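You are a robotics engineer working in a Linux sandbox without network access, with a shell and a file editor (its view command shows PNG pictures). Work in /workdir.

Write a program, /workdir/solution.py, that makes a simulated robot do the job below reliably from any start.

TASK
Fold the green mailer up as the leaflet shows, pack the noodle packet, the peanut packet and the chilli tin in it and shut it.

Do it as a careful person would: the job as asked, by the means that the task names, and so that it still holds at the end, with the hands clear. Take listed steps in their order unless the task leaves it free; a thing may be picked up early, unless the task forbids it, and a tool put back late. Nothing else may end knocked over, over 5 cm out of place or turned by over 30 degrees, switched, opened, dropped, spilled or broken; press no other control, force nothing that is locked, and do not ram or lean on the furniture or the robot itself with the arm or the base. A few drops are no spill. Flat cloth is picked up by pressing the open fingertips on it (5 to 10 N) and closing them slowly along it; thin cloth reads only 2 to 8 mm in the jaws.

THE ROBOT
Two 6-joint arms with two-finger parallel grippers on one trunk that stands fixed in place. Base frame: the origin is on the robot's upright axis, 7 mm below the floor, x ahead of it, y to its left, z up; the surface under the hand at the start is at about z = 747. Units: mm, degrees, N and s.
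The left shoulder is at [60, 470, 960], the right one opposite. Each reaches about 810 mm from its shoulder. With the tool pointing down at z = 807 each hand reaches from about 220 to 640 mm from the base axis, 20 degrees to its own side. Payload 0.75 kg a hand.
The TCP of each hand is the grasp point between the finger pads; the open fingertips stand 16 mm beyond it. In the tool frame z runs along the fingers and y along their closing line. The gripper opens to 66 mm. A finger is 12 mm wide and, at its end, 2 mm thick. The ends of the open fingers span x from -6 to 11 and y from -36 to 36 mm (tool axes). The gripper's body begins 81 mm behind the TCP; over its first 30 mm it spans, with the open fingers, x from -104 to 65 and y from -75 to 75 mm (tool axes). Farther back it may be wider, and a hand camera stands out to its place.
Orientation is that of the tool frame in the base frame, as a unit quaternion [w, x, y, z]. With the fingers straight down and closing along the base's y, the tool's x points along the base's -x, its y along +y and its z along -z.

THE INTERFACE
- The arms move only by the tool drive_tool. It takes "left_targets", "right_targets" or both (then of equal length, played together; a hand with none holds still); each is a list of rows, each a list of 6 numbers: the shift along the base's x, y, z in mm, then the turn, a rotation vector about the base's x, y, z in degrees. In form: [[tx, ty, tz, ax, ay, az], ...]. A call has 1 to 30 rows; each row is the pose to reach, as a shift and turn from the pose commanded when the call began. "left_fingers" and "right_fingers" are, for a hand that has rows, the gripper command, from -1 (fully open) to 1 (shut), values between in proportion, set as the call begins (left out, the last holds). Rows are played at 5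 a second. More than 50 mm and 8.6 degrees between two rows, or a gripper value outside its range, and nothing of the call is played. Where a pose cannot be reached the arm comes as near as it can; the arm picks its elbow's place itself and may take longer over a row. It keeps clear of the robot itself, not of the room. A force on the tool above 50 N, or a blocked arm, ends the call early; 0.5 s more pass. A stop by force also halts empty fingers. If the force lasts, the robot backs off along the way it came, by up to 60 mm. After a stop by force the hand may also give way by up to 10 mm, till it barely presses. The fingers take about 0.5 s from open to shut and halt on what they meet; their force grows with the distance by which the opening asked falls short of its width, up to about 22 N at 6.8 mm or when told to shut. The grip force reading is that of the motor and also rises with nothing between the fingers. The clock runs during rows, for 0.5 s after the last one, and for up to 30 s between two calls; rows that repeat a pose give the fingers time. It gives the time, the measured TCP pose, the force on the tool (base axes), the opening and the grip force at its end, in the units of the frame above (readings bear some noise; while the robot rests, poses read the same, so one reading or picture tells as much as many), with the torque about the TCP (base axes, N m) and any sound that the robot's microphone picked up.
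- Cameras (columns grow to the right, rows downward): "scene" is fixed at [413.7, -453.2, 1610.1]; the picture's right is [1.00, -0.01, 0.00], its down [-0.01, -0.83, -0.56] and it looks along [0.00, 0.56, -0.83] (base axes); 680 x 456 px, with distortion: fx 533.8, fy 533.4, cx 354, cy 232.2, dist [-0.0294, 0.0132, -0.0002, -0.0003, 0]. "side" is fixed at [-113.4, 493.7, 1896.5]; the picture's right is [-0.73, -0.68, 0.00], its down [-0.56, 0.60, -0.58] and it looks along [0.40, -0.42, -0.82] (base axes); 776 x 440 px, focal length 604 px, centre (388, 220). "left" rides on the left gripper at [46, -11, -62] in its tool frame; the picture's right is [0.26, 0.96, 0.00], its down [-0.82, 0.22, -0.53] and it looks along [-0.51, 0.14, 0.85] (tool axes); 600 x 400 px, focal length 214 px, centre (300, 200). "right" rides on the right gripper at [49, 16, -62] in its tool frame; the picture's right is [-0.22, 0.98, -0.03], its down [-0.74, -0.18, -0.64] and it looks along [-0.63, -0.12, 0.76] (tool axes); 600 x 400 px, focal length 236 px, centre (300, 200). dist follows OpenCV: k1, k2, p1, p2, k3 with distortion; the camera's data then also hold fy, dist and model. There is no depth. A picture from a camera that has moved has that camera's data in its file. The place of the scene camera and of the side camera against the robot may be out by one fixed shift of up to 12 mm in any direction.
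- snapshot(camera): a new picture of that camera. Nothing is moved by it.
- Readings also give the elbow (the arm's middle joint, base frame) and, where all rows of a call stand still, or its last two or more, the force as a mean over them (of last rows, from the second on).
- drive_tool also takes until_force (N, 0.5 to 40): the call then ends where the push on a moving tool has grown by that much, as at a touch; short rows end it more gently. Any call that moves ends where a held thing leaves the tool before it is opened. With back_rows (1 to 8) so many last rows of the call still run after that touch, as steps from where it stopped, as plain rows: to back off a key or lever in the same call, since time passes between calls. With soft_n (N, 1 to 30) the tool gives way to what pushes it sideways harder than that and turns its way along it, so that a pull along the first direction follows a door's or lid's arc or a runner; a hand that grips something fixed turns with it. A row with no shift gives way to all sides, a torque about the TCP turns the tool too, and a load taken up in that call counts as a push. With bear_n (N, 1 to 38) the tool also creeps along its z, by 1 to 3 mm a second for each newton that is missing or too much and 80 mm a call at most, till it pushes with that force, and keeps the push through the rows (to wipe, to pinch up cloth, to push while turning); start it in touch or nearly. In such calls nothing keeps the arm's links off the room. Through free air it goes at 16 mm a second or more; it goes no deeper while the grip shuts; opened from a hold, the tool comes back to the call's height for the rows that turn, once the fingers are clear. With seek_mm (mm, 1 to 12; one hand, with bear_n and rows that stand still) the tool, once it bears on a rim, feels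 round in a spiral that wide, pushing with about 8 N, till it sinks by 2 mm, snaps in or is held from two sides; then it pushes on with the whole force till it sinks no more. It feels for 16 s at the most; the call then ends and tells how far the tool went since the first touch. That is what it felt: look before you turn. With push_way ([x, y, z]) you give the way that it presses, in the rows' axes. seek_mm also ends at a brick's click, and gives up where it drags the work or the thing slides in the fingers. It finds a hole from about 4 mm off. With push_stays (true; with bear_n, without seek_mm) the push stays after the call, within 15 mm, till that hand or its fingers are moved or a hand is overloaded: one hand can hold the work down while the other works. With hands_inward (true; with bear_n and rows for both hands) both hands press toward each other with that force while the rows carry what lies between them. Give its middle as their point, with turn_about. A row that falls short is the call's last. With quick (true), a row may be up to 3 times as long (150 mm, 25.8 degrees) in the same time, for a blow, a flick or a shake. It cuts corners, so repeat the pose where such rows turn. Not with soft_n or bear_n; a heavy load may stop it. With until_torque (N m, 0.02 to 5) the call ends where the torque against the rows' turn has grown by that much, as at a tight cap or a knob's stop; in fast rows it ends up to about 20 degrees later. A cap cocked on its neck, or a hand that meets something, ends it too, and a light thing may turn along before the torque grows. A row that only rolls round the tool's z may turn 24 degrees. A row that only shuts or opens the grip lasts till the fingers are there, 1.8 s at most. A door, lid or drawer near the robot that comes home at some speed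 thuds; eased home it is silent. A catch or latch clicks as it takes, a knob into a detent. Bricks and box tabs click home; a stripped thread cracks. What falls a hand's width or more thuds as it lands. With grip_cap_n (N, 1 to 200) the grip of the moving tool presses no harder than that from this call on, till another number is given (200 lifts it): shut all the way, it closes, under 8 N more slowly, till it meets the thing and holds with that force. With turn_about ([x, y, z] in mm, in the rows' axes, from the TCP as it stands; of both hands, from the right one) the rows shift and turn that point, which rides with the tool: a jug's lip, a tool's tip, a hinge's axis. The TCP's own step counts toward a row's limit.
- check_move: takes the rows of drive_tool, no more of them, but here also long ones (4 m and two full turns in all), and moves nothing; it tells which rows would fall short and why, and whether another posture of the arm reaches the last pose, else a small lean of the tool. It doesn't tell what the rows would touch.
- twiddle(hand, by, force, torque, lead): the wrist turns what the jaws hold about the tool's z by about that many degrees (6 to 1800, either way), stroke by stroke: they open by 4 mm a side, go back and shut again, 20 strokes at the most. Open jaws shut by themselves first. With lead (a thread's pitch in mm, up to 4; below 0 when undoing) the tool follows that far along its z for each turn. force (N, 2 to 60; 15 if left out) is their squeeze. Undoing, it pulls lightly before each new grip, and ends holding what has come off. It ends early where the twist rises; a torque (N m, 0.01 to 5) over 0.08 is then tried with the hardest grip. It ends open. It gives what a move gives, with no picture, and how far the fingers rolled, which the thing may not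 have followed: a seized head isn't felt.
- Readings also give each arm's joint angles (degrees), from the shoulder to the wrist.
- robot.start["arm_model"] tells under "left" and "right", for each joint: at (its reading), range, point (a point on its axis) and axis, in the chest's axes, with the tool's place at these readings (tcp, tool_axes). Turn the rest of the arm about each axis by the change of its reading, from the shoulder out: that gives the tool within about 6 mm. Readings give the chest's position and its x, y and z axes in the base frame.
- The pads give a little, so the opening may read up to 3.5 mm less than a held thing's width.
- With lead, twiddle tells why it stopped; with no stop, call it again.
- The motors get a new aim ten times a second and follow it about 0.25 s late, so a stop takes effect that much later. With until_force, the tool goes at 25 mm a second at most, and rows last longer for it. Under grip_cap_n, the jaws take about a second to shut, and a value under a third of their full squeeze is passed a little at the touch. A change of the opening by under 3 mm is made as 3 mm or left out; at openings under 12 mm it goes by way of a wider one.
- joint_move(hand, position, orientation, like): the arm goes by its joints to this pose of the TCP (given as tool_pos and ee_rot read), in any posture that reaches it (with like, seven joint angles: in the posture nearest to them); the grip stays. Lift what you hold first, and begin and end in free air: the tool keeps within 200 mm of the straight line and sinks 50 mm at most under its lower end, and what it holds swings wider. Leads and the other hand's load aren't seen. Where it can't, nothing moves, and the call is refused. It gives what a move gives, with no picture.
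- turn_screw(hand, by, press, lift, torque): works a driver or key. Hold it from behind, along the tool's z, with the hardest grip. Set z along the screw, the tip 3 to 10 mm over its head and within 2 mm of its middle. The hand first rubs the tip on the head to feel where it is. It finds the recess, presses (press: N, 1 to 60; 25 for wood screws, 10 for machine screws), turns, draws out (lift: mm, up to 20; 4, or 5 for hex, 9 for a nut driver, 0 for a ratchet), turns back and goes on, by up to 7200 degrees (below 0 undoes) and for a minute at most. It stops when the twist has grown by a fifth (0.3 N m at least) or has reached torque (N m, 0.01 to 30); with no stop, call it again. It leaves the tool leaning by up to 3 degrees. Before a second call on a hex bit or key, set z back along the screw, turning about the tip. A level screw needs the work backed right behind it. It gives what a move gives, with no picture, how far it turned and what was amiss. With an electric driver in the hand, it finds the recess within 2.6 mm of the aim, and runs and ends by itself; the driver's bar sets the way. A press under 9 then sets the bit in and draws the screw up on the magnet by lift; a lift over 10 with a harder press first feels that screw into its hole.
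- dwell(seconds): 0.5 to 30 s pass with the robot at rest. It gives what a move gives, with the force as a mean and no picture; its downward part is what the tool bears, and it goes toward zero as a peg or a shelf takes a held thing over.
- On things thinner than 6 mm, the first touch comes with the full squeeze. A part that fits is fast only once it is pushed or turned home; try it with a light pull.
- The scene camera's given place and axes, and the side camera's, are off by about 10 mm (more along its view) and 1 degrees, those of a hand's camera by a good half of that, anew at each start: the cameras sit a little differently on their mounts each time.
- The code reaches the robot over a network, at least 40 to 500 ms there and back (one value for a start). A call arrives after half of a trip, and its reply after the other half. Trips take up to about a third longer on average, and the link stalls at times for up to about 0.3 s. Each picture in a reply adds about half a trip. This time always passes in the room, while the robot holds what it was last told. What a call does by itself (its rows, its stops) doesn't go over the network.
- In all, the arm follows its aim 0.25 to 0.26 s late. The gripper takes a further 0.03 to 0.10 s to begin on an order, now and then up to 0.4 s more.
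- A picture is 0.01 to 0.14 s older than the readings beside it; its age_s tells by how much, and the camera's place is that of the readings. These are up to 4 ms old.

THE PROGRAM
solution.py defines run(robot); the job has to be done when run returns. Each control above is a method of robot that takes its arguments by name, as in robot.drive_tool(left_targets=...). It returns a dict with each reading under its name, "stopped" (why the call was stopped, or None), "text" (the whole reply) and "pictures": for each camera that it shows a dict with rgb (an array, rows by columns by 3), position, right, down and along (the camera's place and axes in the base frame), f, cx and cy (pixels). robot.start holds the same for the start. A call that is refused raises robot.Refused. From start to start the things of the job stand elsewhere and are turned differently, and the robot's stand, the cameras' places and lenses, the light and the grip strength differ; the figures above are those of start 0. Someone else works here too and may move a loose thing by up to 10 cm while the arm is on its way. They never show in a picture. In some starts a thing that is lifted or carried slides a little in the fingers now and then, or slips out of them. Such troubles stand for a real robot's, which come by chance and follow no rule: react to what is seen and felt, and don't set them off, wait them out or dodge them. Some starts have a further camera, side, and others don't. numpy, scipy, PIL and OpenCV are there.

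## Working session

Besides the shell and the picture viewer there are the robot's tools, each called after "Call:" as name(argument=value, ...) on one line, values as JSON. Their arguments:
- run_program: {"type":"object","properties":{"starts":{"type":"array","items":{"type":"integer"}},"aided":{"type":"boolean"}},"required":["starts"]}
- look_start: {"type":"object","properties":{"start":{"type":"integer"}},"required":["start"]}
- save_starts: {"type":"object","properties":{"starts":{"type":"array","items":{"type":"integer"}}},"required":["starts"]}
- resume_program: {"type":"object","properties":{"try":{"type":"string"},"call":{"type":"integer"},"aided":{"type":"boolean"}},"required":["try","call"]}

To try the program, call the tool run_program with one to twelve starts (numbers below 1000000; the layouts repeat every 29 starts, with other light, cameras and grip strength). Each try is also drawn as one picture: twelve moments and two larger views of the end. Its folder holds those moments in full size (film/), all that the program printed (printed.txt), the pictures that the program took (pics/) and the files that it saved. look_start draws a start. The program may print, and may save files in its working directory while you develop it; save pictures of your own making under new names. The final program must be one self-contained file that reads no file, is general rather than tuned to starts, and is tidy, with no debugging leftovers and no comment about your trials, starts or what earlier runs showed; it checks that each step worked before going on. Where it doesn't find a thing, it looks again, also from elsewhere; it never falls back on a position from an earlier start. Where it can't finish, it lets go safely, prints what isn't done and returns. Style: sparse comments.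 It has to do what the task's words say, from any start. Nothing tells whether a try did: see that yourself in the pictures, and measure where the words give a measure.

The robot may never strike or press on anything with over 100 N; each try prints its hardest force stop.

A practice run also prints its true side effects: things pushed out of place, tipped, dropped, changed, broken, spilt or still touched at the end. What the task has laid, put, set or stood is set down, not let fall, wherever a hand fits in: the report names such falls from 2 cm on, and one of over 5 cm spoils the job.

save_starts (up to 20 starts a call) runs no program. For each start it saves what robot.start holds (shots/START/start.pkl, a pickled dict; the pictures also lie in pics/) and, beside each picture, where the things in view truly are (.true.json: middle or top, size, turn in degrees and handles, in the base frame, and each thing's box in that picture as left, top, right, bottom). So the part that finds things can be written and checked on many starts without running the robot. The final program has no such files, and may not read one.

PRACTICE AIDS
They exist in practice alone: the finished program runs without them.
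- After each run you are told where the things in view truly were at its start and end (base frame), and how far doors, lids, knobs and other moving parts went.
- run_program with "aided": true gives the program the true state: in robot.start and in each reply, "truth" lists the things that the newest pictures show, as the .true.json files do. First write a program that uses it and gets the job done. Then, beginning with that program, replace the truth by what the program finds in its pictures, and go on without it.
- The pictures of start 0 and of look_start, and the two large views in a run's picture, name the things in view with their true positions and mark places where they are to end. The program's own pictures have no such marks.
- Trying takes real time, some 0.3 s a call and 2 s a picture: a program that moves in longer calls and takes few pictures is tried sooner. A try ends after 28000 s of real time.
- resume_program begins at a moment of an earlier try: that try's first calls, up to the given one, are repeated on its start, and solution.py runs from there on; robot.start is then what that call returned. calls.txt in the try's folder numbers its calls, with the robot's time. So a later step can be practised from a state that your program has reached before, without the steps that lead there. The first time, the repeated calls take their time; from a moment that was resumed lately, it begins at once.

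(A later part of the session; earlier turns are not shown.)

Call:
run_program(starts=[4,5,6,16,18,20,21,22,23,24,25,28], aided=true)

```text
start 4: the program ran to its end; ended at 1075 s after 710 calls; force stops 1, the hardest at 50 N; side effects: none; picture: runs/154_start4/film.png
truly, at the start (base frame, mm): green mailer middle [248.0, -260.0, 744.0], turned -66.0 degrees; noodle packet middle [352.0, 52.0, 760.0], turned 90.0 degrees; green mailer inside top [252.0, -259.0, 746.0], turned -66.0 degrees; peanut packet middle [431.0, 76.0, 760.0], turned -28.0 degrees; chilli tin middle [519.0, 34.0, 760.0], turned 165.0 degrees; small goods board middle [437.0, 61.0, 747.0], turned -97.0 degrees; green mailer left lid wing middle [365.0, -93.0, 744.0], turned to 0.0 degrees (shut 90.0, open 0.0); green mailer right back ear middle [374.0, -330.0, 744.0], turned to 0.0 degrees (shut 90.0, open 0.0); green mailer right lid wing middle [450.0, -285.0, 744.0], turned to 0.0 degrees (shut 90.0, open 0.0); green mailer left back ear middle [280.0, -120.0, 744.0], turned to 0.0 degrees (shut 90.0, open 0.0); green mailer right inner wall middle [327.0, -438.0, 744.0], turned to 0.0 degrees (shut 90.0, open 0.0); green mailer right wall top middle [313.0, -406.0, 744.0], turned to 0.0 degrees (shut 90.0, open 0.0); green mailer right outer wall middle [299.0, -375.0, 744.0], turned to -0.0 degrees (shut 90.0, open 0.0); mailer leaflet middle [679.0, -338.0, 876.0], turned -102.0 degrees; green mailer left inner wall middle [169.0, -83.0, 744.0], turned to 0.0 degrees (shut 90.0, open 0.0); green mailer back wall middle [328.0, -225.0, 744.0], turned to -0.0 degrees (shut 90.0, open 0.0)
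truly, at the end (base frame, mm): green mailer middle [391.0, -118.0, 744.0], turned -93.0 degrees; noodle packet middle [395.0, -125.0, 773.0], turned 87.0 degrees; green mailer inside top [395.0, -119.0, 746.0], turned -93.0 degrees; peanut packet middle [398.0, -93.0, 755.0], turned -4.0 degrees; chilli tin middle [393.0, -156.0, 755.0], turned 178.0 degrees; green mailer right wall top middle [386.0, -208.0, 808.0], turned to 83.3 degrees (shut 90.0, open 0.0); green mailer right outer wall middle [385.0, -212.0, 776.0], turned to 89.6 degrees (shut 90.0, open 0.0); green mailer right inner wall middle [386.0, -205.0, 777.0], turned to 96.0 degrees (shut 90.0, open 0.0); green mailer right lid wing middle [387.0, -198.0, 782.0], turned to 95.0 degrees (shut 90.0, open 0.0); napkin middle [519.0, 251.0, 759.0], its own corners [[554.0, 290.0, 762.0], [602.0, 160.0, 752.0], [458.0, 199.0, 744.0], [434.0, 346.0, 744.0]], 25% lying open; mailer leaflet middle [679.0, -338.0, 876.0], turned -102.0 degrees; green mailer lid middle [391.0, -118.0, 805.0], turned to 91.3 degrees (shut 90.0, open 0.0); green mailer front wall middle [334.0, -115.0, 776.0], turned to 89.3 degrees (shut 90.0, open 0.0); green mailer tuck flap middle [337.0, -115.0, 775.0], turned to 88.3 degrees (shut 90.0, open 0.0); green mailer back wall middle [446.0, -122.0, 776.0], turned to 91.1 degrees (shut 90.0, open 0.0); small goods board middle [436.0, 67.0, 747.0], turned -98.0 degrees
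truly, parts that move: green mailer left lid wing turns from 90 (shut) to 0 (open) degrees: 0 at the start, 0 to 172 on the way, 95 at the end; green mailer right back ear turns from 90 (shut) to 0 (open) degrees: 0 at the start, -30.4 to 172 on the way, 89.6 at the end; green mailer right lid wing turns from 90 (shut) to 0 (open) degrees: 0 at the start, -17 to 172 on the way, 95 at the end; green mailer left back ear turns from 90 (shut) to 0 (open) degrees: 0 at the start, -30.4 to 172 on the way, 89.5 at the end; green mailer right inner wall turns from 90 (shut) to 0 (open) degrees: 0 at the start, -0.1 to 105.3 on the way, 96 at the end; green mailer right wall top turns from 90 (shut) to 0 (open) degrees: 0 at the start, -0.1 to 99.4 on the way, 83.3 at the end; green mailer right outer wall turns from 90 (shut) to 0 (open) degrees: -0 at the start, -0 to 90.5 on the way, 89.6 at the end; green mailer left inner wall turns from 90 (shut) to 0 (open) degrees: 0 at the start, 0 to 110.8 on the way, 93.2 at the end
folding the right wing: row 15 (row 15: the arm would meet the robot's body; short by 4.0 mm and 1.0 degrees)
folding the front: stopped in row 3 (left hand): the force on the tool passed its limit at 50 N (the readings are from after the stop); the commanded 
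folding the front: the right hand was held off its way
packing the noodle packet: the fingers lost their hold
marks 0:0 1:49 2:151 3:236 4:398 5:449 6:511 7:604 8:677 9:705 sim 1075 real 2090

start 5: the program ran to its end; ended at 908 s after 627 calls; force stops 0; side effects: none; picture: runs/154_start5/film.png
truly, at the start (base frame, mm): green mailer middle [383.0, -274.0, 749.0], turned -59.0 degrees; noodle packet middle [352.0, 73.0, 764.0], turned -56.0 degrees; green mailer inside top [386.0, -272.0, 750.0], turned -59.0 degrees; peanut packet middle [461.0, 92.0, 763.0], turned -143.0 degrees; chilli tin middle [570.0, 63.0, 764.0], turned -34.0 degrees; green mailer right back ear middle [516.0, -329.0, 749.0], turned to 0.0 degrees (shut 90.0, open 0.0); green mailer back wall middle [459.0, -229.0, 749.0], turned to -0.0 degrees (shut 90.0, open 0.0); green mailer right outer wall middle [447.0, -381.0, 749.0], turned to -0.0 degrees (shut 90.0, open 0.0); green mailer right wall top middle [464.0, -411.0, 749.0], turned to 0.0 degrees (shut 90.0, open 0.0); green mailer right lid wing middle [587.0, -275.0, 749.0], turned to 0.0 degrees (shut 90.0, open 0.0); small goods board middle [470.0, 64.0, 751.0], turned -107.0 degrees; green mailer lid middle [533.0, -185.0, 749.0], turned to -0.0 degrees (shut 90.0, open 0.0); green mailer right inner wall middle [482.0, -441.0, 749.0], turned to 0.0 degrees (shut 90.0, open 0.0); green mailer right front ear middle [367.0, -417.0, 749.0], turned to -0.0 degrees (shut 90.0, open 0.0); green mailer front wall middle [307.0, -318.0, 749.0], turned to 0.0 degrees (shut 90.0, open 0.0); green mailer left back ear middle [399.0, -131.0, 749.0], turned to 0.0 degrees (shut 90.0, open 0.0)
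truly, at the end (base frame, mm): green mailer middle [361.0, -100.0, 749.0], turned -100.0 degrees; noodle packet middle [368.0, -107.0, 776.0], turned -99.0 degrees; green mailer inside top [365.0, -100.0, 750.0], turned -100.0 degrees; peanut packet middle [371.0, -75.0, 758.0], turned 170.0 degrees; chilli tin middle [361.0, -140.0, 759.0], turned -21.0 degrees; green mailer right wall top middle [346.0, -189.0, 812.0], turned to 82.4 degrees (shut 90.0, open 0.0); green mailer right outer wall middle [345.0, -192.0, 780.0], turned to 89.6 degrees (shut 90.0, open 0.0); green mailer right inner wall middle [346.0, -185.0, 782.0], turned to 96.9 degrees (shut 90.0, open 0.0); green mailer right lid wing middle [348.0, -179.0, 786.0], turned to 94.8 degrees (shut 90.0, open 0.0); green mailer lid middle [362.0, -100.0, 809.0], turned to 91.2 degrees (shut 90.0, open 0.0); napkin middle [610.0, 279.0, 763.0], its own corners [[647.0, 317.0, 766.0], [691.0, 186.0, 756.0], [549.0, 229.0, 748.0], [528.0, 376.0, 748.0]], 25% lying open; green mailer back wall middle [416.0, -109.0, 780.0], turned to 91.2 degrees (shut 90.0, open 0.0); green mailer tuck flap middle [308.0, -90.0, 779.0], turned to 88.4 degrees (shut 90.0, open 0.0); green mailer front wall middle [305.0, -90.0, 780.0], turned to 89.2 degrees (shut 90.0, open 0.0)
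truly, parts that move: green mailer right back ear turns from 90 (shut) to 0 (open) degrees: 0 at the start, -20 to 172 on the way, 89.5 at the end; green mailer back wall turns from 90 (shut) to 0 (open) degrees: -0 at the start, -0 to 91.2 on the way, 91.2 at the end; green mailer right outer wall turns from 90 (shut) to 0 (open) degrees: -0 at the start, -0 to 90.4 on the way, 89.6 at the end; green mailer right wall top turns from 90 (shut) to 0 (open) degrees: 0 at the start, 0 to 99.5 on the way, 82.4 at the end; green mailer right lid wing turns from 90 (shut) to 0 (open) degrees: 0 at the start, -8.4 to 172 on the way, 94.8 at the end; green mailer lid turns from 90 (shut) to 0 (open) degrees: -0 at the start, -5.8 to 91.3 on the way, 91.2 at the end; green mailer right inner wall turns from 90 (shut) to 0 (open) degrees: 0 at the start, 0 to 106.7 on the way, 96.9 at the end; green mailer right front ear turns from 90 (shut) to 0 (open) degrees: -0 at the start, -60.3 to 172 on the way, 89.5 at the end
marks 0:0 1:49 2:138 3:165 4:302 5:375 6:440 7:518 8:591 9:620 sim 908 real 1880

start 6: the program ran to its end; ended at 828 s after 537 calls; force stops 0; side effects: none; picture: runs/154_start6/film.png
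truly, at the start (base frame, mm): green mailer middle [363.0, -134.0, 742.0], turned -87.0 degrees; noodle packet middle [378.0, 204.0, 757.0], turned -129.0 degrees; green mailer inside top [367.0, -133.0, 744.0], turned -87.0 degrees; peanut packet middle [449.0, 191.0, 757.0], turned -124.0 degrees; chilli tin middle [568.0, 196.0, 757.0], turned 165.0 degrees; small goods board middle [462.0, 195.0, 745.0], turned -103.0 degrees; green mailer front wall middle [275.0, -138.0, 742.0], turned to 0.0 degrees (shut 90.0, open 0.0); green mailer left inner wall middle [353.0, 60.0, 742.0], turned to 0.0 degrees (shut 90.0, open 0.0); green mailer left wall top middle [355.0, 26.0, 742.0], turned to 0.0 degrees (shut 90.0, open 0.0); green mailer left front ear middle [270.0, -23.0, 742.0], turned to -0.0 degrees (shut 90.0, open 0.0); green mailer left outer wall middle [356.0, -9.0, 742.0], turned to -0.0 degrees (shut 90.0, open 0.0); green mailer back wall middle [451.0, -129.0, 742.0], turned to -0.0 degrees (shut 90.0, open 0.0); green mailer right front ear middle [282.0, -253.0, 742.0], turned to -0.0 degrees (shut 90.0, open 0.0); green mailer right outer wall middle [369.0, -258.0, 742.0], turned to -0.0 degrees (shut 90.0, open 0.0); green mailer left back ear middle [443.0, -14.0, 742.0], turned to 0.0 degrees (shut 90.0, open 0.0); green mailer right wall top middle [371.0, -293.0, 742.0], turned to 0.0 degrees (shut 90.0, open 0.0)
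truly, at the end (base frame, mm): noodle packet middle [379.0, -63.0, 770.0], turned -99.0 degrees; peanut packet middle [385.0, -30.0, 753.0], turned 171.0 degrees; napkin middle [562.0, 402.0, 757.0], its own corners [[595.0, 443.0, 759.0], [651.0, 317.0, 750.0], [505.0, 347.0, 741.0], [472.0, 492.0, 741.0]], 25% lying open; green mailer right wall top middle [360.0, -145.0, 805.0], turned to 93.0 degrees (shut 90.0, open 0.0); small goods board middle [462.0, 195.0, 745.0], turned -103.0 degrees; green mailer right outer wall middle [360.0, -148.0, 774.0], turned to 89.6 degrees (shut 90.0, open 0.0); green mailer right inner wall middle [361.0, -141.0, 774.0], turned to 86.4 degrees (shut 90.0, open 0.0); green mailer right lid wing middle [363.0, -135.0, 780.0], turned to 95.0 degrees (shut 90.0, open 0.0); green mailer lid middle [374.0, -55.0, 803.0], turned to 91.3 degrees (shut 90.0, open 0.0); green mailer back wall middle [429.0, -64.0, 774.0], turned to 91.1 degrees (shut 90.0, open 0.0); green mailer left wall top middle [388.0, 34.0, 805.0], turned to 88.3 degrees (shut 90.0, open 0.0); green mailer tuck flap middle [321.0, -47.0, 773.0], turned to 88.3 degrees (shut 90.0, open 0.0); green mailer front wall middle [318.0, -47.0, 773.0], turned to 89.2 degrees (shut 90.0, open 0.0); green mailer left outer wall middle [388.0, 37.0, 774.0], turned to 89.6 degrees (shut 90.0, open 0.0)
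truly, parts that move: green mailer front wall turns from 90 (shut) to 0 (open) degrees: 0 at the start, 0 to 152 on the way, 89.2 at the end; green mailer left inner wall turns from 90 (shut) to 0 (open) degrees: 0 at the start, 0 to 111.9 on the way, 91.1 at the end; green mailer left wall top turns from 90 (shut) to 0 (open) degrees: 0 at the start, 0 to 98.9 on the way, 88.3 at the end; green mailer left front ear turns from 90 (shut) to 0 (open) degrees: -0 at the start, -39.8 to 172 on the way, 89.5 at the end; green mailer left outer wall turns from 90 (shut) to 0 (open) degrees: -0 at the start, -0.1 to 90.6 on the way, 89.6 at the end; green mailer back wall turns from 90 (shut) to 0 (open) degrees: -0 at the start, -0 to 91.2 on the way, 91.1 at the end; green mailer right front ear turns from 90 (shut) to 0 (open) degrees: -0 at the start, -37.9 to 172 on the way, 89.5 at the end; green mailer right outer wall turns from 90 (shut) to 0 (open) degrees: -0 at the start, -0 to 90.4 on the way, 89.6 at the end
marks 0:0 1:51 2:109 3:149 4:248 5:294 6:369 7:446 8:503 9:533 sim 828 real 1637

start 16: the program ran to its end; ended at 869 s after 487 calls; force stops 0; side effects: none; picture: runs/154_start16/film.png
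truly, at the start (base frame, mm): green mailer middle [333.0, -230.0, 742.0], turned -73.0 degrees; noodle packet middle [334.0, 107.0, 757.0], turned 95.0 degrees; green mailer inside top [337.0, -229.0, 743.0], turned -73.0 degrees; peanut packet middle [406.0, 78.0, 757.0], turned 6.0 degrees; chilli tin middle [491.0, 107.0, 757.0], turned 69.0 degrees; small goods board middle [415.0, 99.0, 745.0], turned -99.0 degrees; green mailer right outer wall middle [369.0, -350.0, 742.0], turned to -0.0 degrees (shut 90.0, open 0.0); green mailer back wall middle [417.0, -205.0, 742.0], turned to -0.0 degrees (shut 90.0, open 0.0); green mailer right back ear middle [449.0, -315.0, 742.0], turned to 0.0 degrees (shut 90.0, open 0.0); green mailer front wall middle [249.0, -256.0, 742.0], turned to 0.0 degrees (shut 90.0, open 0.0); green mailer right wall top middle [380.0, -383.0, 742.0], turned to 0.0 degrees (shut 90.0, open 0.0); green mailer right front ear middle [284.0, -365.0, 742.0], turned to -0.0 degrees (shut 90.0, open 0.0); green mailer right inner wall middle [390.0, -416.0, 742.0], turned to 0.0 degrees (shut 90.0, open 0.0); green mailer left inner wall middle [276.0, -45.0, 742.0], turned to 0.0 degrees (shut 90.0, open 0.0); green mailer lid middle [500.0, -179.0, 742.0], turned to -0.0 degrees (shut 90.0, open 0.0); green mailer right lid wing middle [531.0, -280.0, 742.0], turned to 0.0 degrees (shut 90.0, open 0.0)
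truly, at the end (base frame, mm): green mailer middle [350.0, -251.0, 743.0], turned -65.0 degrees; noodle packet middle [334.0, 107.0, 757.0], turned 95.0 degrees; green mailer inside top [353.0, -249.0, 744.0], turned -65.0 degrees; peanut packet middle [406.0, 78.0, 757.0], turned 6.0 degrees; chilli tin middle [491.0, 107.0, 757.0], turned 69.0 degrees; green mailer right lid wing middle [427.0, -300.0, 862.0], turned to 103.6 degrees (shut 90.0, open 0.0); green mailer right front ear middle [356.0, -347.0, 775.0], turned to 91.3 degrees (shut 90.0, open 0.0); green mailer tuck flap middle [424.0, -217.0, 942.0], turned to 0.1 degrees (shut 90.0, open 0.0); green mailer right back ear middle [420.0, -316.0, 775.0], turned to 92.6 degrees (shut 90.0, open 0.0); green mailer right wall top middle [418.0, -396.0, 742.0], turned to 0.1 degrees (shut 90.0, open 0.0); green mailer right inner wall middle [432.0, -427.0, 742.0], turned to 0.0 degrees (shut 90.0, open 0.0); green mailer right outer wall middle [403.0, -364.0, 742.0], turned to 0.3 degrees (shut 90.0, open 0.0); green mailer lid middle [415.0, -221.0, 860.0], turned to 1.1 degrees (shut 90.0, open 0.0); green mailer front wall middle [295.0, -277.0, 773.0], turned to 82.6 degrees (shut 90.0, open 0.0); green mailer back wall middle [405.0, -225.0, 774.0], turned to 82.1 degrees (shut 90.0, open 0.0); green mailer left lid wing middle [369.0, -126.0, 860.0], turned to 1.7 degrees (shut 90.0, open 0.0)
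truly, parts that move: green mailer right outer wall turns from 90 (shut) to 0 (open) degrees: -0 at the start, -0 to 3.6 on the way, 0.3 at the end; green mailer back wall turns from 90 (shut) to 0 (open) degrees: -0 at the start, -0 to 89.9 on the way, 82.1 at the end; green mailer right back ear turns from 90 (shut) to 0 (open) degrees: 0 at the start, -50.8 to 172 on the way, 92.6 at the end; green mailer front wall turns from 90 (shut) to 0 (open) degrees: 0 at the start, 0 to 157.8 on the way, 82.6 at the end; green mailer right wall top turns from 90 (shut) to 0 (open) degrees: 0 at the start, 0 to 0.2 on the way, 0.1 at the end; green mailer right front ear turns from 90 (shut) to 0 (open) degrees: -0 at the start, -62.3 to 172 on the way, 91.3 at the end; green mailer right inner wall turns from 90 (shut) to 0 (open) degrees: 0 at the start, 0 to 0.1 on the way, 0 at the end; green mailer left inner wall turns from 90 (shut) to 0 (open) degrees: 0 at the start, 0 to 0.2 on the way, 0.1 at the end
folding the right wing: the fingers lost their hold
folding the left back ear: the left hand was held off its way
folding the left back ear: the left hand was held off its way
folding the left back ear: the left hand was held off its way
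folding the left back ear: the left hand was held off its way
folding the left back ear: the right hand has no good hold
folding the left back ear: the right hand has no good hold
STUCK step 3: the left back ear does not stay folded
marks 0:0 1:50 2:194 3:232 sim 869 real 1609

start 18: the program ran to its end; ended at 1199 s after 791 calls; force stops 0; side effects: none; picture: runs/154_start18/film.png
truly, at the start (base frame, mm): green mailer middle [239.0, -179.0, 737.0], turned -102.0 degrees; noodle packet middle [289.0, 149.0, 753.0], turned 81.0 degrees; green mailer inside top [243.0, -180.0, 739.0], turned -102.0 degrees; peanut packet middle [394.0, 153.0, 752.0], turned -53.0 degrees; chilli tin middle [460.0, 112.0, 753.0], turned 160.0 degrees; small goods board middle [385.0, 134.0, 740.0], turned -99.0 degrees; green mailer lid middle [410.0, -214.0, 737.0], turned to -0.0 degrees (shut 90.0, open 0.0); green mailer back wall middle [325.0, -197.0, 737.0], turned to -0.0 degrees (shut 90.0, open 0.0); green mailer left lid wing middle [431.0, -111.0, 737.0], turned to 0.0 degrees (shut 90.0, open 0.0); green mailer left back ear middle [347.0, -84.0, 737.0], turned to 0.0 degrees (shut 90.0, open 0.0); green mailer tuck flap middle [491.0, -231.0, 737.0], turned to -0.0 degrees (shut 90.0, open 0.0); green mailer left inner wall middle [278.0, 11.0, 737.0], turned to 0.0 degrees (shut 90.0, open 0.0); green mailer right lid wing middle [389.0, -317.0, 737.0], turned to 0.0 degrees (shut 90.0, open 0.0); green mailer right back ear middle [300.0, -309.0, 737.0], turned to 0.0 degrees (shut 90.0, open 0.0); green mailer left wall top middle [271.0, -22.0, 737.0], turned to 0.0 degrees (shut 90.0, open 0.0); green mailer left outer wall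 middle [264.0, -56.0, 737.0], turned to -0.0 degrees (shut 90.0, open 0.0)
truly, at the end (base frame, mm): green mailer middle [336.0, -142.0, 737.0], turned -105.0 degrees; noodle packet middle [289.0, 149.0, 753.0], turned 81.0 degrees; green mailer inside top [340.0, -143.0, 739.0], turned -105.0 degrees; peanut packet middle [394.0, 153.0, 752.0], turned -53.0 degrees; chilli tin middle [460.0, 112.0, 753.0], turned 160.0 degrees; green mailer right lid wing middle [383.0, -234.0, 857.0], turned to 103.6 degrees (shut 90.0, open 0.0); green mailer right inner wall middle [285.0, -329.0, 742.0], turned to -0.0 degrees (shut 90.0, open 0.0); green mailer right wall top middle [294.0, -296.0, 741.0], turned to -0.0 degrees (shut 90.0, open 0.0); green mailer right back ear middle [353.0, -238.0, 774.0], turned to 93.3 degrees (shut 90.0, open 0.0); napkin middle [495.0, 338.0, 752.0], its own corners [[530.0, 377.0, 755.0], [580.0, 249.0, 745.0], [435.0, 285.0, 737.0], [408.0, 431.0, 737.0]], 25% lying open; green mailer tuck flap middle [446.0, -172.0, 930.0], turned to 1.0 degrees (shut 90.0, open 0.0); green mailer right outer wall middle [303.0, -262.0, 739.0], turned to 2.7 degrees (shut 90.0, open 0.0); green mailer right front ear middle [277.0, -217.0, 771.0], turned to 93.1 degrees (shut 90.0, open 0.0); green mailer lid middle [424.0, -166.0, 850.0], turned to 1.2 degrees (shut 90.0, open 0.0); green mailer back wall middle [400.0, -159.0, 768.0], turned to 72.5 degrees (shut 90.0, open 0.0); green mailer front wall middle [277.0, -125.0, 768.0], turned to 80.4 degrees (shut 90.0, open 0.0)
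truly, parts that move: green mailer lid turns from 90 (shut) to 0 (open) degrees: -0 at the start, -0.8 to 4.9 on the way, 1.2 at the end; green mailer back wall turns from 90 (shut) to 0 (open) degrees: -0 at the start, -0 to 139.2 on the way, 72.5 at the end; green mailer left lid wing turns from 90 (shut) to 0 (open) degrees: 0 at the start, 0 to 0 on the way, 0 at the end; green mailer left back ear turns from 90 (shut) to 0 (open) degrees: 0 at the start, -6.8 to 172 on the way, 85 at the end; green mailer tuck flap turns from 90 (shut) to 0 (open) degrees: -0 at the start, -0 to 1.3 on the way, 1 at the end; green mailer left inner wall turns from 90 (shut) to 0 (open) degrees: 0 at the start, 0 to 123.1 on the way, 71.8 at the end; green mailer right lid wing turns from 90 (shut) to 0 (open) degrees: 0 at the start, -0.1 to 172 on the way, 103.6 at the end; green mailer right back ear turns from 90 (shut) to 0 (open) degrees: 0 at the start, -5.1 to 172 on the way, 93.3 at the end
folding the right wing: the fingers lost their hold
folding the right wing: the fingers lost their hold
folding the right wing: the fingers lost their hold
folding the right wing: the fingers lost their hold
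folding the right wing: the fingers lost their hold
folding the back: row 3 (row 3: the arm would meet the robot's body; short by 8.0 mm and 0.0 degrees)
locking the left side: the tabs did not click
locking the left side: the tabs did not click
locking the left side: the wall does not close
locking the left side: the wall does not close
STUCK step 4: the left side does not lock
marks 0:0 1:49 2:267 3:309 4:570 sim 1199 real 2293

start 20: the program ran to its end; ended at 307 s after 167 calls; force stops 0; side effects: none; picture: runs/154_start20/film.png
truly, at the start (base frame, mm): green mailer middle [329.0, -49.0, 737.0], turned -92.0 degrees; noodle packet middle [319.0, 278.0, 752.0], turned -108.0 degrees; green mailer inside top [333.0, -49.0, 739.0], turned -92.0 degrees; peanut packet middle [400.0, 303.0, 752.0], turned -17.0 degrees; chilli tin middle [519.0, 262.0, 752.0], turned -156.0 degrees; small goods board middle [404.0, 285.0, 740.0], turned -91.0 degrees; green mailer left inner wall middle [337.0, 145.0, 737.0], turned to 0.0 degrees (shut 90.0, open 0.0); green mailer back wall middle [417.0, -52.0, 737.0], turned to -0.0 degrees (shut 90.0, open 0.0); green mailer front wall middle [241.0, -45.0, 737.0], turned to 0.0 degrees (shut 90.0, open 0.0); green mailer left wall top middle [335.0, 111.0, 737.0], turned to 0.0 degrees (shut 90.0, open 0.0); green mailer left outer wall middle [334.0, 76.0, 737.0], turned to -0.0 degrees (shut 90.0, open 0.0); green mailer left back ear middle [420.0, 63.0, 737.0], turned to 0.0 degrees (shut 90.0, open 0.0); green mailer right outer wall middle [324.0, -173.0, 737.0], turned to -0.0 degrees (shut 90.0, open 0.0); green mailer left front ear middle [247.0, 70.0, 737.0], turned to -0.0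 degrees (shut 90.0, open 0.0); green mailer right back ear middle [411.0, -167.0, 737.0], turned to 0.0 degrees (shut 90.0, open 0.0); green mailer right front ear middle [238.0, -160.0, 737.0], turned to -0.0 degrees (shut 90.0, open 0.0)
truly, at the end (base frame, mm): green mailer middle [341.0, -49.0, 737.0], turned -117.0 degrees; noodle packet middle [319.0, 278.0, 752.0], turned -108.0 degrees; green mailer inside top [345.0, -51.0, 739.0], turned -117.0 degrees; peanut packet middle [400.0, 303.0, 752.0], turned -17.0 degrees; chilli tin middle [519.0, 262.0, 752.0], turned -156.0 degrees; napkin middle [512.0, 466.0, 752.0], its own corners [[543.0, 509.0, 754.0], [605.0, 386.0, 745.0], [458.0, 408.0, 736.0], [416.0, 551.0, 736.0]], 25% lying open; small goods board middle [404.0, 285.0, 740.0], turned -91.0 degrees; green mailer right inner wall middle [253.0, -222.0, 737.0], turned to 0.0 degrees (shut 90.0, open 0.0); green mailer right lid wing middle [449.0, -222.0, 737.0], turned to 0.1 degrees (shut 90.0, open 0.0); green mailer right back ear middle [366.0, -191.0, 737.0], turned to 0.0 degrees (shut 90.0, open 0.0); green mailer right wall top middle [269.0, -191.0, 737.0], turned to -0.0 degrees (shut 90.0, open 0.0); green mailer right outer wall middle [284.0, -160.0, 737.0], turned to 0.0 degrees (shut 90.0, open 0.0); green mailer left inner wall middle [430.0, 124.0, 737.0], turned to -0.0 degrees (shut 90.0, open 0.0); green mailer left front ear middle [317.0, 93.0, 737.0], turned to 0.0 degrees (shut 90.0, open 0.0); green mailer left wall top middle [414.0, 93.0, 737.0], turned to 0.0 degrees (shut 90.0, open 0.0); green mailer right front ear middle [212.0, -112.0, 737.0], turned to 0.0 degrees (shut 90.0, open 0.0)
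truly, parts that move: green mailer left inner wall turns from 90 (shut) to 0 (open) degrees: 0 at the start, 0 to 0 on the way, -0 at the end; green mailer back wall turns from 90 (shut) to 0 (open) degrees: -0 at the start, -0 to 0.7 on the way, -0 at the end; green mailer front wall turns from 90 (shut) to 0 (open) degrees: 0 at the start, 0 to 0 on the way, 0 at the end; green mailer left wall top turns from 90 (shut) to 0 (open) degrees: 0 at the start, 0 to 0 on the way, 0 at the end; green mailer left outer wall turns from 90 (shut) to 0 (open) degrees: -0 at the start, -0 to -0 on the way, 0 at the end; green mailer left back ear turns from 90 (shut) to 0 (open) degrees: 0 at the start, 0 to 0 on the way, 0 at the end; green mailer right outer wall turns from 90 (shut) to 0 (open) degrees: -0 at the start, -0 to 0.1 on the way, 0 at the end; green mailer left front ear turns from 90 (shut) to 0 (open) degrees: -0 at the start, -0 to -0 on the way, 0 at the end
folding the right wing: the fingers lost their hold
folding the right wing: the fingers lost their hold
folding the right wing: the fingers lost their hold
folding the right wing: the fingers lost their hold
folding the right wing: the fingers lost their hold
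folding the right wing: the fingers lost their hold
STUCK step 1: the right wing does not stay folded
marks 0:0 1:54 sim 307 real 521

start 21: the program ran to its end; ended at 1080 s after 670 calls; force stops 1, the hardest at 50 N; side effects: none; picture: runs/154_start21/film.png
truly, at the start (base frame, mm): green mailer middle [397.0, -257.0, 732.0], turned -81.0 degrees; noodle packet middle [386.0, 111.0, 748.0], turned 131.0 degrees; green mailer inside top [401.0, -256.0, 733.0], turned -81.0 degrees; peanut packet middle [475.0, 126.0, 746.0], turned -68.0 degrees; chilli tin middle [561.0, 100.0, 747.0], turned 75.0 degrees; small goods board middle [478.0, 117.0, 734.0], turned -92.0 degrees; green mailer right outer wall middle [416.0, -380.0, 732.0], turned to -0.0 degrees (shut 90.0, open 0.0); green mailer back wall middle [484.0, -243.0, 732.0], turned to -0.0 degrees (shut 90.0, open 0.0); green mailer right back ear middle [500.0, -357.0, 732.0], turned to 0.0 degrees (shut 90.0, open 0.0); green mailer right wall top middle [421.0, -415.0, 732.0], turned to 0.0 degrees (shut 90.0, open 0.0); green mailer front wall middle [310.0, -270.0, 732.0], turned to 0.0 degrees (shut 90.0, open 0.0); green mailer right front ear middle [328.0, -383.0, 732.0], turned to -0.0 degrees (shut 90.0, open 0.0); green mailer right inner wall middle [426.0, -449.0, 732.0], turned to 0.0 degrees (shut 90.0, open 0.0); green mailer left inner wall middle [368.0, -65.0, 732.0], turned to 0.0 degrees (shut 90.0, open 0.0); green mailer right lid wing middle [585.0, -334.0, 732.0], turned to 0.0 degrees (shut 90.0, open 0.0); green mailer lid middle [569.0, -230.0, 732.0], turned to -0.0 degrees (shut 90.0, open 0.0)
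truly, at the end (base frame, mm): green mailer middle [370.0, -67.0, 732.0], turned -97.0 degrees; noodle packet middle [375.0, -74.0, 761.0], turned 81.0 degrees; green mailer inside top [374.0, -68.0, 733.0], turned -97.0 degrees; peanut packet middle [380.0, -42.0, 741.0], turned -4.0 degrees; chilli tin middle [370.0, -108.0, 742.0], turned 67.0 degrees; green mailer right wall top middle [358.0, -157.0, 795.0], turned to 81.1 degrees (shut 90.0, open 0.0); green mailer right outer wall middle [358.0, -160.0, 764.0], turned to 89.6 degrees (shut 90.0, open 0.0); green mailer right inner wall middle [359.0, -153.0, 765.0], turned to 98.2 degrees (shut 90.0, open 0.0); green mailer right lid wing middle [360.0, -147.0, 769.0], turned to 95.0 degrees (shut 90.0, open 0.0); napkin middle [647.0, 285.0, 746.0], its own corners [[681.0, 326.0, 749.0], [736.0, 199.0, 739.0], [590.0, 230.0, 731.0], [557.0, 375.0, 731.0]], 25% lying open; green mailer lid middle [370.0, -68.0, 792.0], turned to 91.2 degrees (shut 90.0, open 0.0); small goods board middle [478.0, 117.0, 734.0], turned -92.0 degrees; green mailer back wall middle [425.0, -75.0, 763.0], turned to 91.2 degrees (shut 90.0, open 0.0); green mailer tuck flap middle [316.0, -61.0, 762.0], turned to 88.4 degrees (shut 90.0, open 0.0); green mailer front wall middle [313.0, -60.0, 763.0], turned to 89.2 degrees (shut 90.0, open 0.0)
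truly, parts that move: green mailer right outer wall turns from 90 (shut) to 0 (open) degrees: -0 at the start, -0.1 to 90.5 on the way, 89.6 at the end; green mailer back wall turns from 90 (shut) to 0 (open) degrees: -0 at the start, -0 to 91.2 on the way, 91.2 at the end; green mailer right back ear turns from 90 (shut) to 0 (open) degrees: 0 at the start, -15.4 to 172 on the way, 89.5 at the end; green mailer right wall top turns from 90 (shut) to 0 (open) degrees: 0 at the start, 0 to 99.3 on the way, 81.1 at the end; green mailer front wall turns from 90 (shut) to 0 (open) degrees: 0 at the start, 0 to 152.5 on the way, 89.2 at the end; green mailer right front ear turns from 90 (shut) to 0 (open) degrees: -0 at the start, -39.2 to 172 on the way, 89.5 at the end; green mailer right inner wall turns from 90 (shut) to 0 (open) degrees: 0 at the start, 0 to 109 on the way, 98.2 at the end; green mailer left inner wall turns from 90 (shut) to 0 (open) degrees: 0 at the start, 0 to 110.8 on the way, 94.5 at the end
folding the right wing: the fingers lost their hold
folding the right wing: the fingers lost their hold
folding the right wing: the fingers lost their hold
folding the right wing: the fingers lost their hold
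folding the front: the right hand was held off its way
marks 0:0 1:47 2:212 3:263 4:385 5:435 6:490 7:573 8:636 9:665 sim 1080 real 2109

start 22: the program ran to its end; ended at 1257 s after 750 calls; force stops 1, the hardest at 50 N; side effects: none; picture: runs/154_start22/film.png
truly, at the start (base frame, mm): green mailer middle [317.0, -180.0, 732.0], turned -137.0 degrees; noodle packet middle [458.0, 101.0, 747.0], turned 49.0 degrees; green mailer inside top [319.0, -183.0, 733.0], turned -137.0 degrees; peanut packet middle [384.0, 147.0, 747.0], turned -102.0 degrees; chilli tin middle [305.0, 135.0, 747.0], turned 147.0 degrees; small goods board middle [387.0, 126.0, 734.0], turned 83.0 degrees; green mailer left front ear middle [342.0, -38.0, 732.0], turned to -0.0 degrees (shut 90.0, open 0.0); green mailer front wall middle [257.0, -115.0, 732.0], turned to 0.0 degrees (shut 90.0, open 0.0); green mailer left outer wall middle [408.0, -95.0, 732.0], turned to -0.0 degrees (shut 90.0, open 0.0); green mailer back wall middle [376.0, -244.0, 732.0], turned to -0.0 degrees (shut 90.0, open 0.0); green mailer left wall top middle [434.0, -71.0, 732.0], turned to 0.0 degrees (shut 90.0, open 0.0); green mailer left back ear middle [460.0, -165.0, 732.0], turned to 0.0 degrees (shut 90.0, open 0.0); green mailer left inner wall middle [459.0, -48.0, 732.0], turned to 0.0 degrees (shut 90.0, open 0.0); green mailer right outer wall middle [225.0, -264.0, 732.0], turned to -0.0 degrees (shut 90.0, open 0.0); green mailer right front ear middle [173.0, -194.0, 732.0], turned to -0.0 degrees (shut 90.0, open 0.0); green mailer right back ear middle [291.0, -321.0, 732.0], turned to 0.0 degrees (shut 90.0, open 0.0)
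truly, at the end (base frame, mm): green mailer middle [374.0, -66.0, 732.0], turned -96.0 degrees; noodle packet middle [379.0, -73.0, 760.0], turned 81.0 degrees; green mailer inside top [378.0, -67.0, 733.0], turned -96.0 degrees; peanut packet middle [385.0, -39.0, 742.0], turned 174.0 degrees; green mailer right wall top middle [365.0, -156.0, 795.0], turned to 82.1 degrees (shut 90.0, open 0.0); napkin middle [542.0, 278.0, 746.0], its own corners [[579.0, 316.0, 749.0], [622.0, 185.0, 739.0], [480.0, 229.0, 731.0], [460.0, 376.0, 731.0]], 25% lying open; green mailer right outer wall middle [364.0, -159.0, 763.0], turned to 89.6 degrees (shut 90.0, open 0.0); green mailer right inner wall middle [365.0, -152.0, 765.0], turned to 97.1 degrees (shut 90.0, open 0.0); green mailer right lid wing middle [367.0, -146.0, 769.0], turned to 95.6 degrees (shut 90.0, open 0.0); small goods board middle [388.0, 126.0, 734.0], turned 83.0 degrees; green mailer lid middle [375.0, -66.0, 792.0], turned to 91.5 degrees (shut 90.0, open 0.0); mailer leaflet middle [700.0, -250.0, 863.0], turned -98.0 degrees; green mailer back wall middle [430.0, -72.0, 763.0], turned to 91.0 degrees (shut 90.0, open 0.0); green mailer tuck flap middle [321.0, -60.0, 762.0], turned to 88.1 degrees (shut 90.0, open 0.0); green mailer front wall middle [318.0, -60.0, 763.0], turned to 89.4 degrees (shut 90.0, open 0.0)
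truly, parts that move: green mailer left front ear turns from 90 (shut) to 0 (open) degrees: -0 at the start, -29.5 to 172 on the way, 89.5 at the end; green mailer front wall turns from 90 (shut) to 0 (open) degrees: 0 at the start, 0 to 149.1 on the way, 89.4 at the end; green mailer left outer wall turns from 90 (shut) to 0 (open) degrees: -0 at the start, -0.1 to 91.1 on the way, 89.6 at the end; green mailer back wall turns from 90 (shut) to 0 (open) degrees: -0 at the start, -0 to 91.2 on the way, 91 at the end; green mailer left wall top turns from 90 (shut) to 0 (open) degrees: 0 at the start, 0 to 95.3 on the way, 88.5 at the end; green mailer left back ear turns from 90 (shut) to 0 (open) degrees: 0 at the start, -18 to 172 on the way, 89.6 at the end; green mailer left inner wall turns from 90 (shut) to 0 (open) degrees: 0 at the start, 0 to 109.9 on the way, 90.8 at the end; green mailer right outer wall turns from 90 (shut) to 0 (open) degrees: -0 at the start, -0.4 to 90.4 on the way, 89.6 at the end
folding the right wing: row 4 (row 4: joint 2 at its end (1 is at the shoulder); short by 7.0 mm and 1.0 degrees)
folding the back: stopped in row 22 (left hand): the force on the tool passed its limit at 50 N (the readings are from after the stop); the commanded 
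folding the front: the right hand was held off its way
packing the chilli tin: the fingers lost their hold
marks 0:0 1:51 2:178 3:258 4:426 5:500 6:562 7:652 8:719 9:746 sim 1257 real 2403

start 23: the program ran to its end; ended at 784 s after 508 calls; force stops 0; side effects: none; picture: runs/154_start23/film.png
truly, at the start (base frame, mm): green mailer middle [381.0, -203.0, 736.0], turned -108.0 degrees; noodle packet middle [372.0, 103.0, 752.0], turned 166.0 degrees; green mailer inside top [385.0, -205.0, 737.0], turned -108.0 degrees; peanut packet middle [482.0, 85.0, 751.0], turned 81.0 degrees; chilli tin middle [584.0, 59.0, 750.0], turned -57.0 degrees; green mailer right back ear middle [429.0, -339.0, 736.0], turned to 0.0 degrees (shut 90.0, open 0.0); green mailer right outer wall middle [343.0, -322.0, 736.0], turned to -0.0 degrees (shut 90.0, open 0.0); green mailer back wall middle [465.0, -230.0, 736.0], turned to -0.0 degrees (shut 90.0, open 0.0); green mailer right wall top middle [332.0, -356.0, 736.0], turned to 0.0 degrees (shut 90.0, open 0.0); green mailer right inner wall middle [322.0, -388.0, 736.0], turned to 0.0 degrees (shut 90.0, open 0.0); green mailer right front ear middle [264.0, -286.0, 736.0], turned to -0.0 degrees (shut 90.0, open 0.0); green mailer right lid wing middle [516.0, -357.0, 736.0], turned to 0.0 degrees (shut 90.0, open 0.0); green mailer front wall middle [298.0, -177.0, 736.0], turned to 0.0 degrees (shut 90.0, open 0.0); green mailer lid middle [547.0, -256.0, 736.0], turned to -0.0 degrees (shut 90.0, open 0.0); green mailer left back ear middle [499.0, -120.0, 736.0], turned to 0.0 degrees (shut 90.0, open 0.0); small goods board middle [474.0, 94.0, 738.0], turned -107.0 degrees
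truly, at the end (base frame, mm): green mailer middle [384.0, -79.0, 736.0], turned -125.0 degrees; noodle packet middle [372.0, 103.0, 752.0], turned 166.0 degrees; green mailer inside top [387.0, -82.0, 737.0], turned -125.0 degrees; peanut packet middle [482.0, 85.0, 751.0], turned 81.0 degrees; chilli tin middle [363.0, -111.0, 745.0], turned -64.0 degrees; green mailer right lid wing middle [372.0, -199.0, 854.0], turned to -4.0 degrees (shut 90.0, open 0.0); green mailer right wall top middle [332.0, -153.0, 799.0], turned to 81.6 degrees (shut 90.0, open 0.0); green mailer tuck flap middle [431.0, -112.0, 936.0], turned to -0.0 degrees (shut 90.0, open 0.0); green mailer right outer wall middle [330.0, -156.0, 767.0], turned to 89.6 degrees (shut 90.0, open 0.0); green mailer right inner wall middle [334.0, -150.0, 769.0], turned to 97.7 degrees (shut 90.0, open 0.0); green mailer lid middle [431.0, -112.0, 854.0], turned to 0.9 degrees (shut 90.0, open 0.0); green mailer right front ear middle [306.0, -135.0, 766.0], turned to 89.5 degrees (shut 90.0, open 0.0); green mailer back wall middle [430.0, -112.0, 767.0], turned to 89.1 degrees (shut 90.0, open 0.0); napkin middle [629.0, 280.0, 750.0], its own corners [[664.0, 319.0, 753.0], [714.0, 191.0, 743.0], [570.0, 227.0, 735.0], [542.0, 373.0, 735.0]], 25% lying open; small goods board middle [474.0, 94.0, 738.0], turned -107.0 degrees; green mailer front wall middle [337.0, -47.0, 767.0], turned to 89.1 degrees (shut 90.0, open 0.0)
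truly, parts that move: green mailer right back ear turns from 90 (shut) to 0 (open) degrees: 0 at the start, -35.6 to 172 on the way, 89.5 at the end; green mailer right outer wall turns from 90 (shut) to 0 (open) degrees: -0 at the start, -0 to 90.5 on the way, 89.6 at the end; green mailer back wall turns from 90 (shut) to 0 (open) degrees: -0 at the start, -0 to 89.5 on the way, 89.1 at the end; green mailer right wall top turns from 90 (shut) to 0 (open) degrees: 0 at the start, 0 to 99.5 on the way, 81.6 at the end; green mailer right inner wall turns from 90 (shut) to 0 (open) degrees: 0 at the start, 0 to 106.2 on the way, 97.7 at the end; green mailer right front ear turns from 90 (shut) to 0 (open) degrees: -0 at the start, -63 to 172 on the way, 89.5 at the end; green mailer right lid wing turns from 90 (shut) to 0 (open) degrees: 0 at the start, -19.3 to 54.4 on the way, -4 at the end; green mailer front wall turns from 90 (shut) to 0 (open) degrees: 0 at the start, 0 to 158 on the way, 89.1 at the end
STUCK step 6: the peanut packet is not in sight
marks 0:0 1:60 2:124 3:167 4:330 5:379 6:446 sim 784 real 1541

start 24: the program ran to its end; ended at 1376 s after 718 calls; force stops 0; side effects: none; picture: runs/154_start24/film.png
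truly, at the start (base frame, mm): green mailer middle [328.0, -171.0, 743.0], turned -86.0 degrees; noodle packet middle [354.0, 182.0, 759.0], turned 61.0 degrees; green mailer inside top [332.0, -170.0, 745.0], turned -86.0 degrees; peanut packet middle [436.0, 206.0, 759.0], turned -118.0 degrees; chilli tin middle [527.0, 196.0, 759.0], turned -129.0 degrees; small goods board middle [432.0, 185.0, 746.0], turned -95.0 degrees; green mailer left outer wall middle [319.0, -46.0, 743.0], turned to -0.0 degrees (shut 90.0, open 0.0); green mailer back wall middle [416.0, -164.0, 743.0], turned to -0.0 degrees (shut 90.0, open 0.0); green mailer left back ear middle [406.0, -49.0, 743.0], turned to 0.0 degrees (shut 90.0, open 0.0); green mailer left wall top middle [316.0, -11.0, 743.0], turned to 0.0 degrees (shut 90.0, open 0.0); green mailer front wall middle [241.0, -177.0, 743.0], turned to -0.0 degrees (shut 90.0, open 0.0); green mailer left front ear middle [233.0, -63.0, 743.0], turned to -0.0 degrees (shut 90.0, open 0.0); green mailer left inner wall middle [313.0, 23.0, 743.0], turned to 0.0 degrees (shut 90.0, open 0.0); green mailer lid middle [502.0, -157.0, 743.0], turned to -0.0 degrees (shut 90.0, open 0.0); green mailer left lid wing middle [494.0, -52.0, 743.0], turned to 0.0 degrees (shut 90.0, open 0.0); green mailer right outer wall middle [338.0, -295.0, 743.0], turned to -0.0 degrees (shut 90.0, open 0.0)
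truly, at the end (base frame, mm): green mailer middle [364.0, -62.0, 743.0], turned -100.0 degrees; noodle packet middle [369.0, -69.0, 771.0], turned 80.0 degrees; peanut packet middle [369.0, -36.0, 754.0], turned 170.0 degrees; green mailer right wall top middle [349.0, -150.0, 807.0], turned to 81.4 degrees (shut 90.0, open 0.0); napkin middle [572.0, 376.0, 758.0], its own corners [[604.0, 418.0, 760.0], [663.0, 293.0, 751.0], [516.0, 319.0, 742.0], [480.0, 464.0, 742.0]], 25% lying open; green mailer right outer wall middle [348.0, -154.0, 775.0], turned to 89.6 degrees (shut 90.0, open 0.0); green mailer right inner wall middle [349.0, -147.0, 776.0], turned to 97.8 degrees (shut 90.0, open 0.0); green mailer right lid wing middle [351.0, -140.0, 781.0], turned to 95.7 degrees (shut 90.0, open 0.0); small goods board middle [432.0, 185.0, 746.0], turned -95.0 degrees; green mailer lid middle [365.0, -62.0, 804.0], turned to 91.4 degrees (shut 90.0, open 0.0); green mailer back wall middle [419.0, -71.0, 775.0], turned to 91.0 degrees (shut 90.0, open 0.0); green mailer tuck flap middle [311.0, -52.0, 773.0], turned to 88.2 degrees (shut 90.0, open 0.0); green mailer front wall middle [308.0, -52.0, 774.0], turned to 89.3 degrees (shut 90.0, open 0.0)
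truly, parts that move: green mailer left outer wall turns from 90 (shut) to 0 (open) degrees: -0 at the start, -0.1 to 90.5 on the way, 89.6 at the end; green mailer back wall turns from 90 (shut) to 0 (open) degrees: -0 at the start, -0 to 91.2 on the way, 91 at the end; green mailer left back ear turns from 90 (shut) to 0 (open) degrees: 0 at the start, -17.9 to 172 on the way, 89.5 at the end; green mailer left wall top turns from 90 (shut) to 0 (open) degrees: 0 at the start, 0 to 98.1 on the way, 88.5 at the end; green mailer front wall turns from 90 (shut) to 0 (open) degrees: -0 at the start, -0 to 158 on the way, 89.3 at the end; green mailer left front ear turns from 90 (shut) to 0 (open) degrees: -0 at the start, -63.3 to 172 on the way, 89.7 at the end; green mailer left inner wall turns from 90 (shut) to 0 (open) degrees: 0 at the start, 0 to 111.1 on the way, 90.9 at the end; green mailer lid turns from 90 (shut) to 0 (open) degrees: -0 at the start, -10.9 to 91.4 on the way, 91.4 at the end
folding the right wing: the fingers lost their hold
folding the right wing: the fingers lost their hold
folding the right wing: the fingers lost their hold
locking the left side: the wall does not close
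locking the left side: the tabs did not click
locking the right side: the wall does not close
marks 0:0 1:51 2:169 3:196 4:293 5:433 6:541 7:618 8:685 9:713 sim 1376 real 2647

start 25: the program ran to its end; ended at 995 s after 542 calls; force stops 0; side effects: none; picture: runs/154_start25/film.png
truly, at the start (base frame, mm): green mailer middle [323.0, -106.0, 742.0], turned -55.0 degrees; noodle packet middle [286.0, 214.0, 757.0], turned 95.0 degrees; green mailer inside top [326.0, -103.0, 744.0], turned -55.0 degrees; peanut packet middle [379.0, 185.0, 757.0], turned -117.0 degrees; chilli tin middle [454.0, 208.0, 756.0], turned -178.0 degrees; green mailer left outer wall middle [251.0, -3.0, 742.0], turned to -0.0 degrees (shut 90.0, open 0.0); green mailer left wall top middle [232.0, 26.0, 742.0], turned to 0.0 degrees (shut 90.0, open 0.0); green mailer left back ear middle [328.0, 38.0, 742.0], turned to 0.0 degrees (shut 90.0, open 0.0); green mailer left front ear middle [186.0, -61.0, 742.0], turned to -0.0 degrees (shut 90.0, open 0.0); napkin middle [476.0, 415.0, 757.0], its own corners [[508.0, 458.0, 759.0], [568.0, 333.0, 750.0], [421.0, 359.0, 741.0], [383.0, 502.0, 741.0]], 25% lying open; green mailer front wall middle [251.0, -156.0, 742.0], turned to 0.0 degrees (shut 90.0, open 0.0); green mailer back wall middle [395.0, -55.0, 742.0], turned to -0.0 degrees (shut 90.0, open 0.0); green mailer left inner wall middle [212.0, 54.0, 742.0], turned to 0.0 degrees (shut 90.0, open 0.0); green mailer left lid wing middle [406.0, 81.0, 742.0], turned to 0.0 degrees (shut 90.0, open 0.0); small goods board middle [376.0, 206.0, 745.0], turned -90.0 degrees; green mailer lid middle [466.0, -6.0, 742.0], turned to -0.0 degrees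 (shut 90.0, open 0.0)
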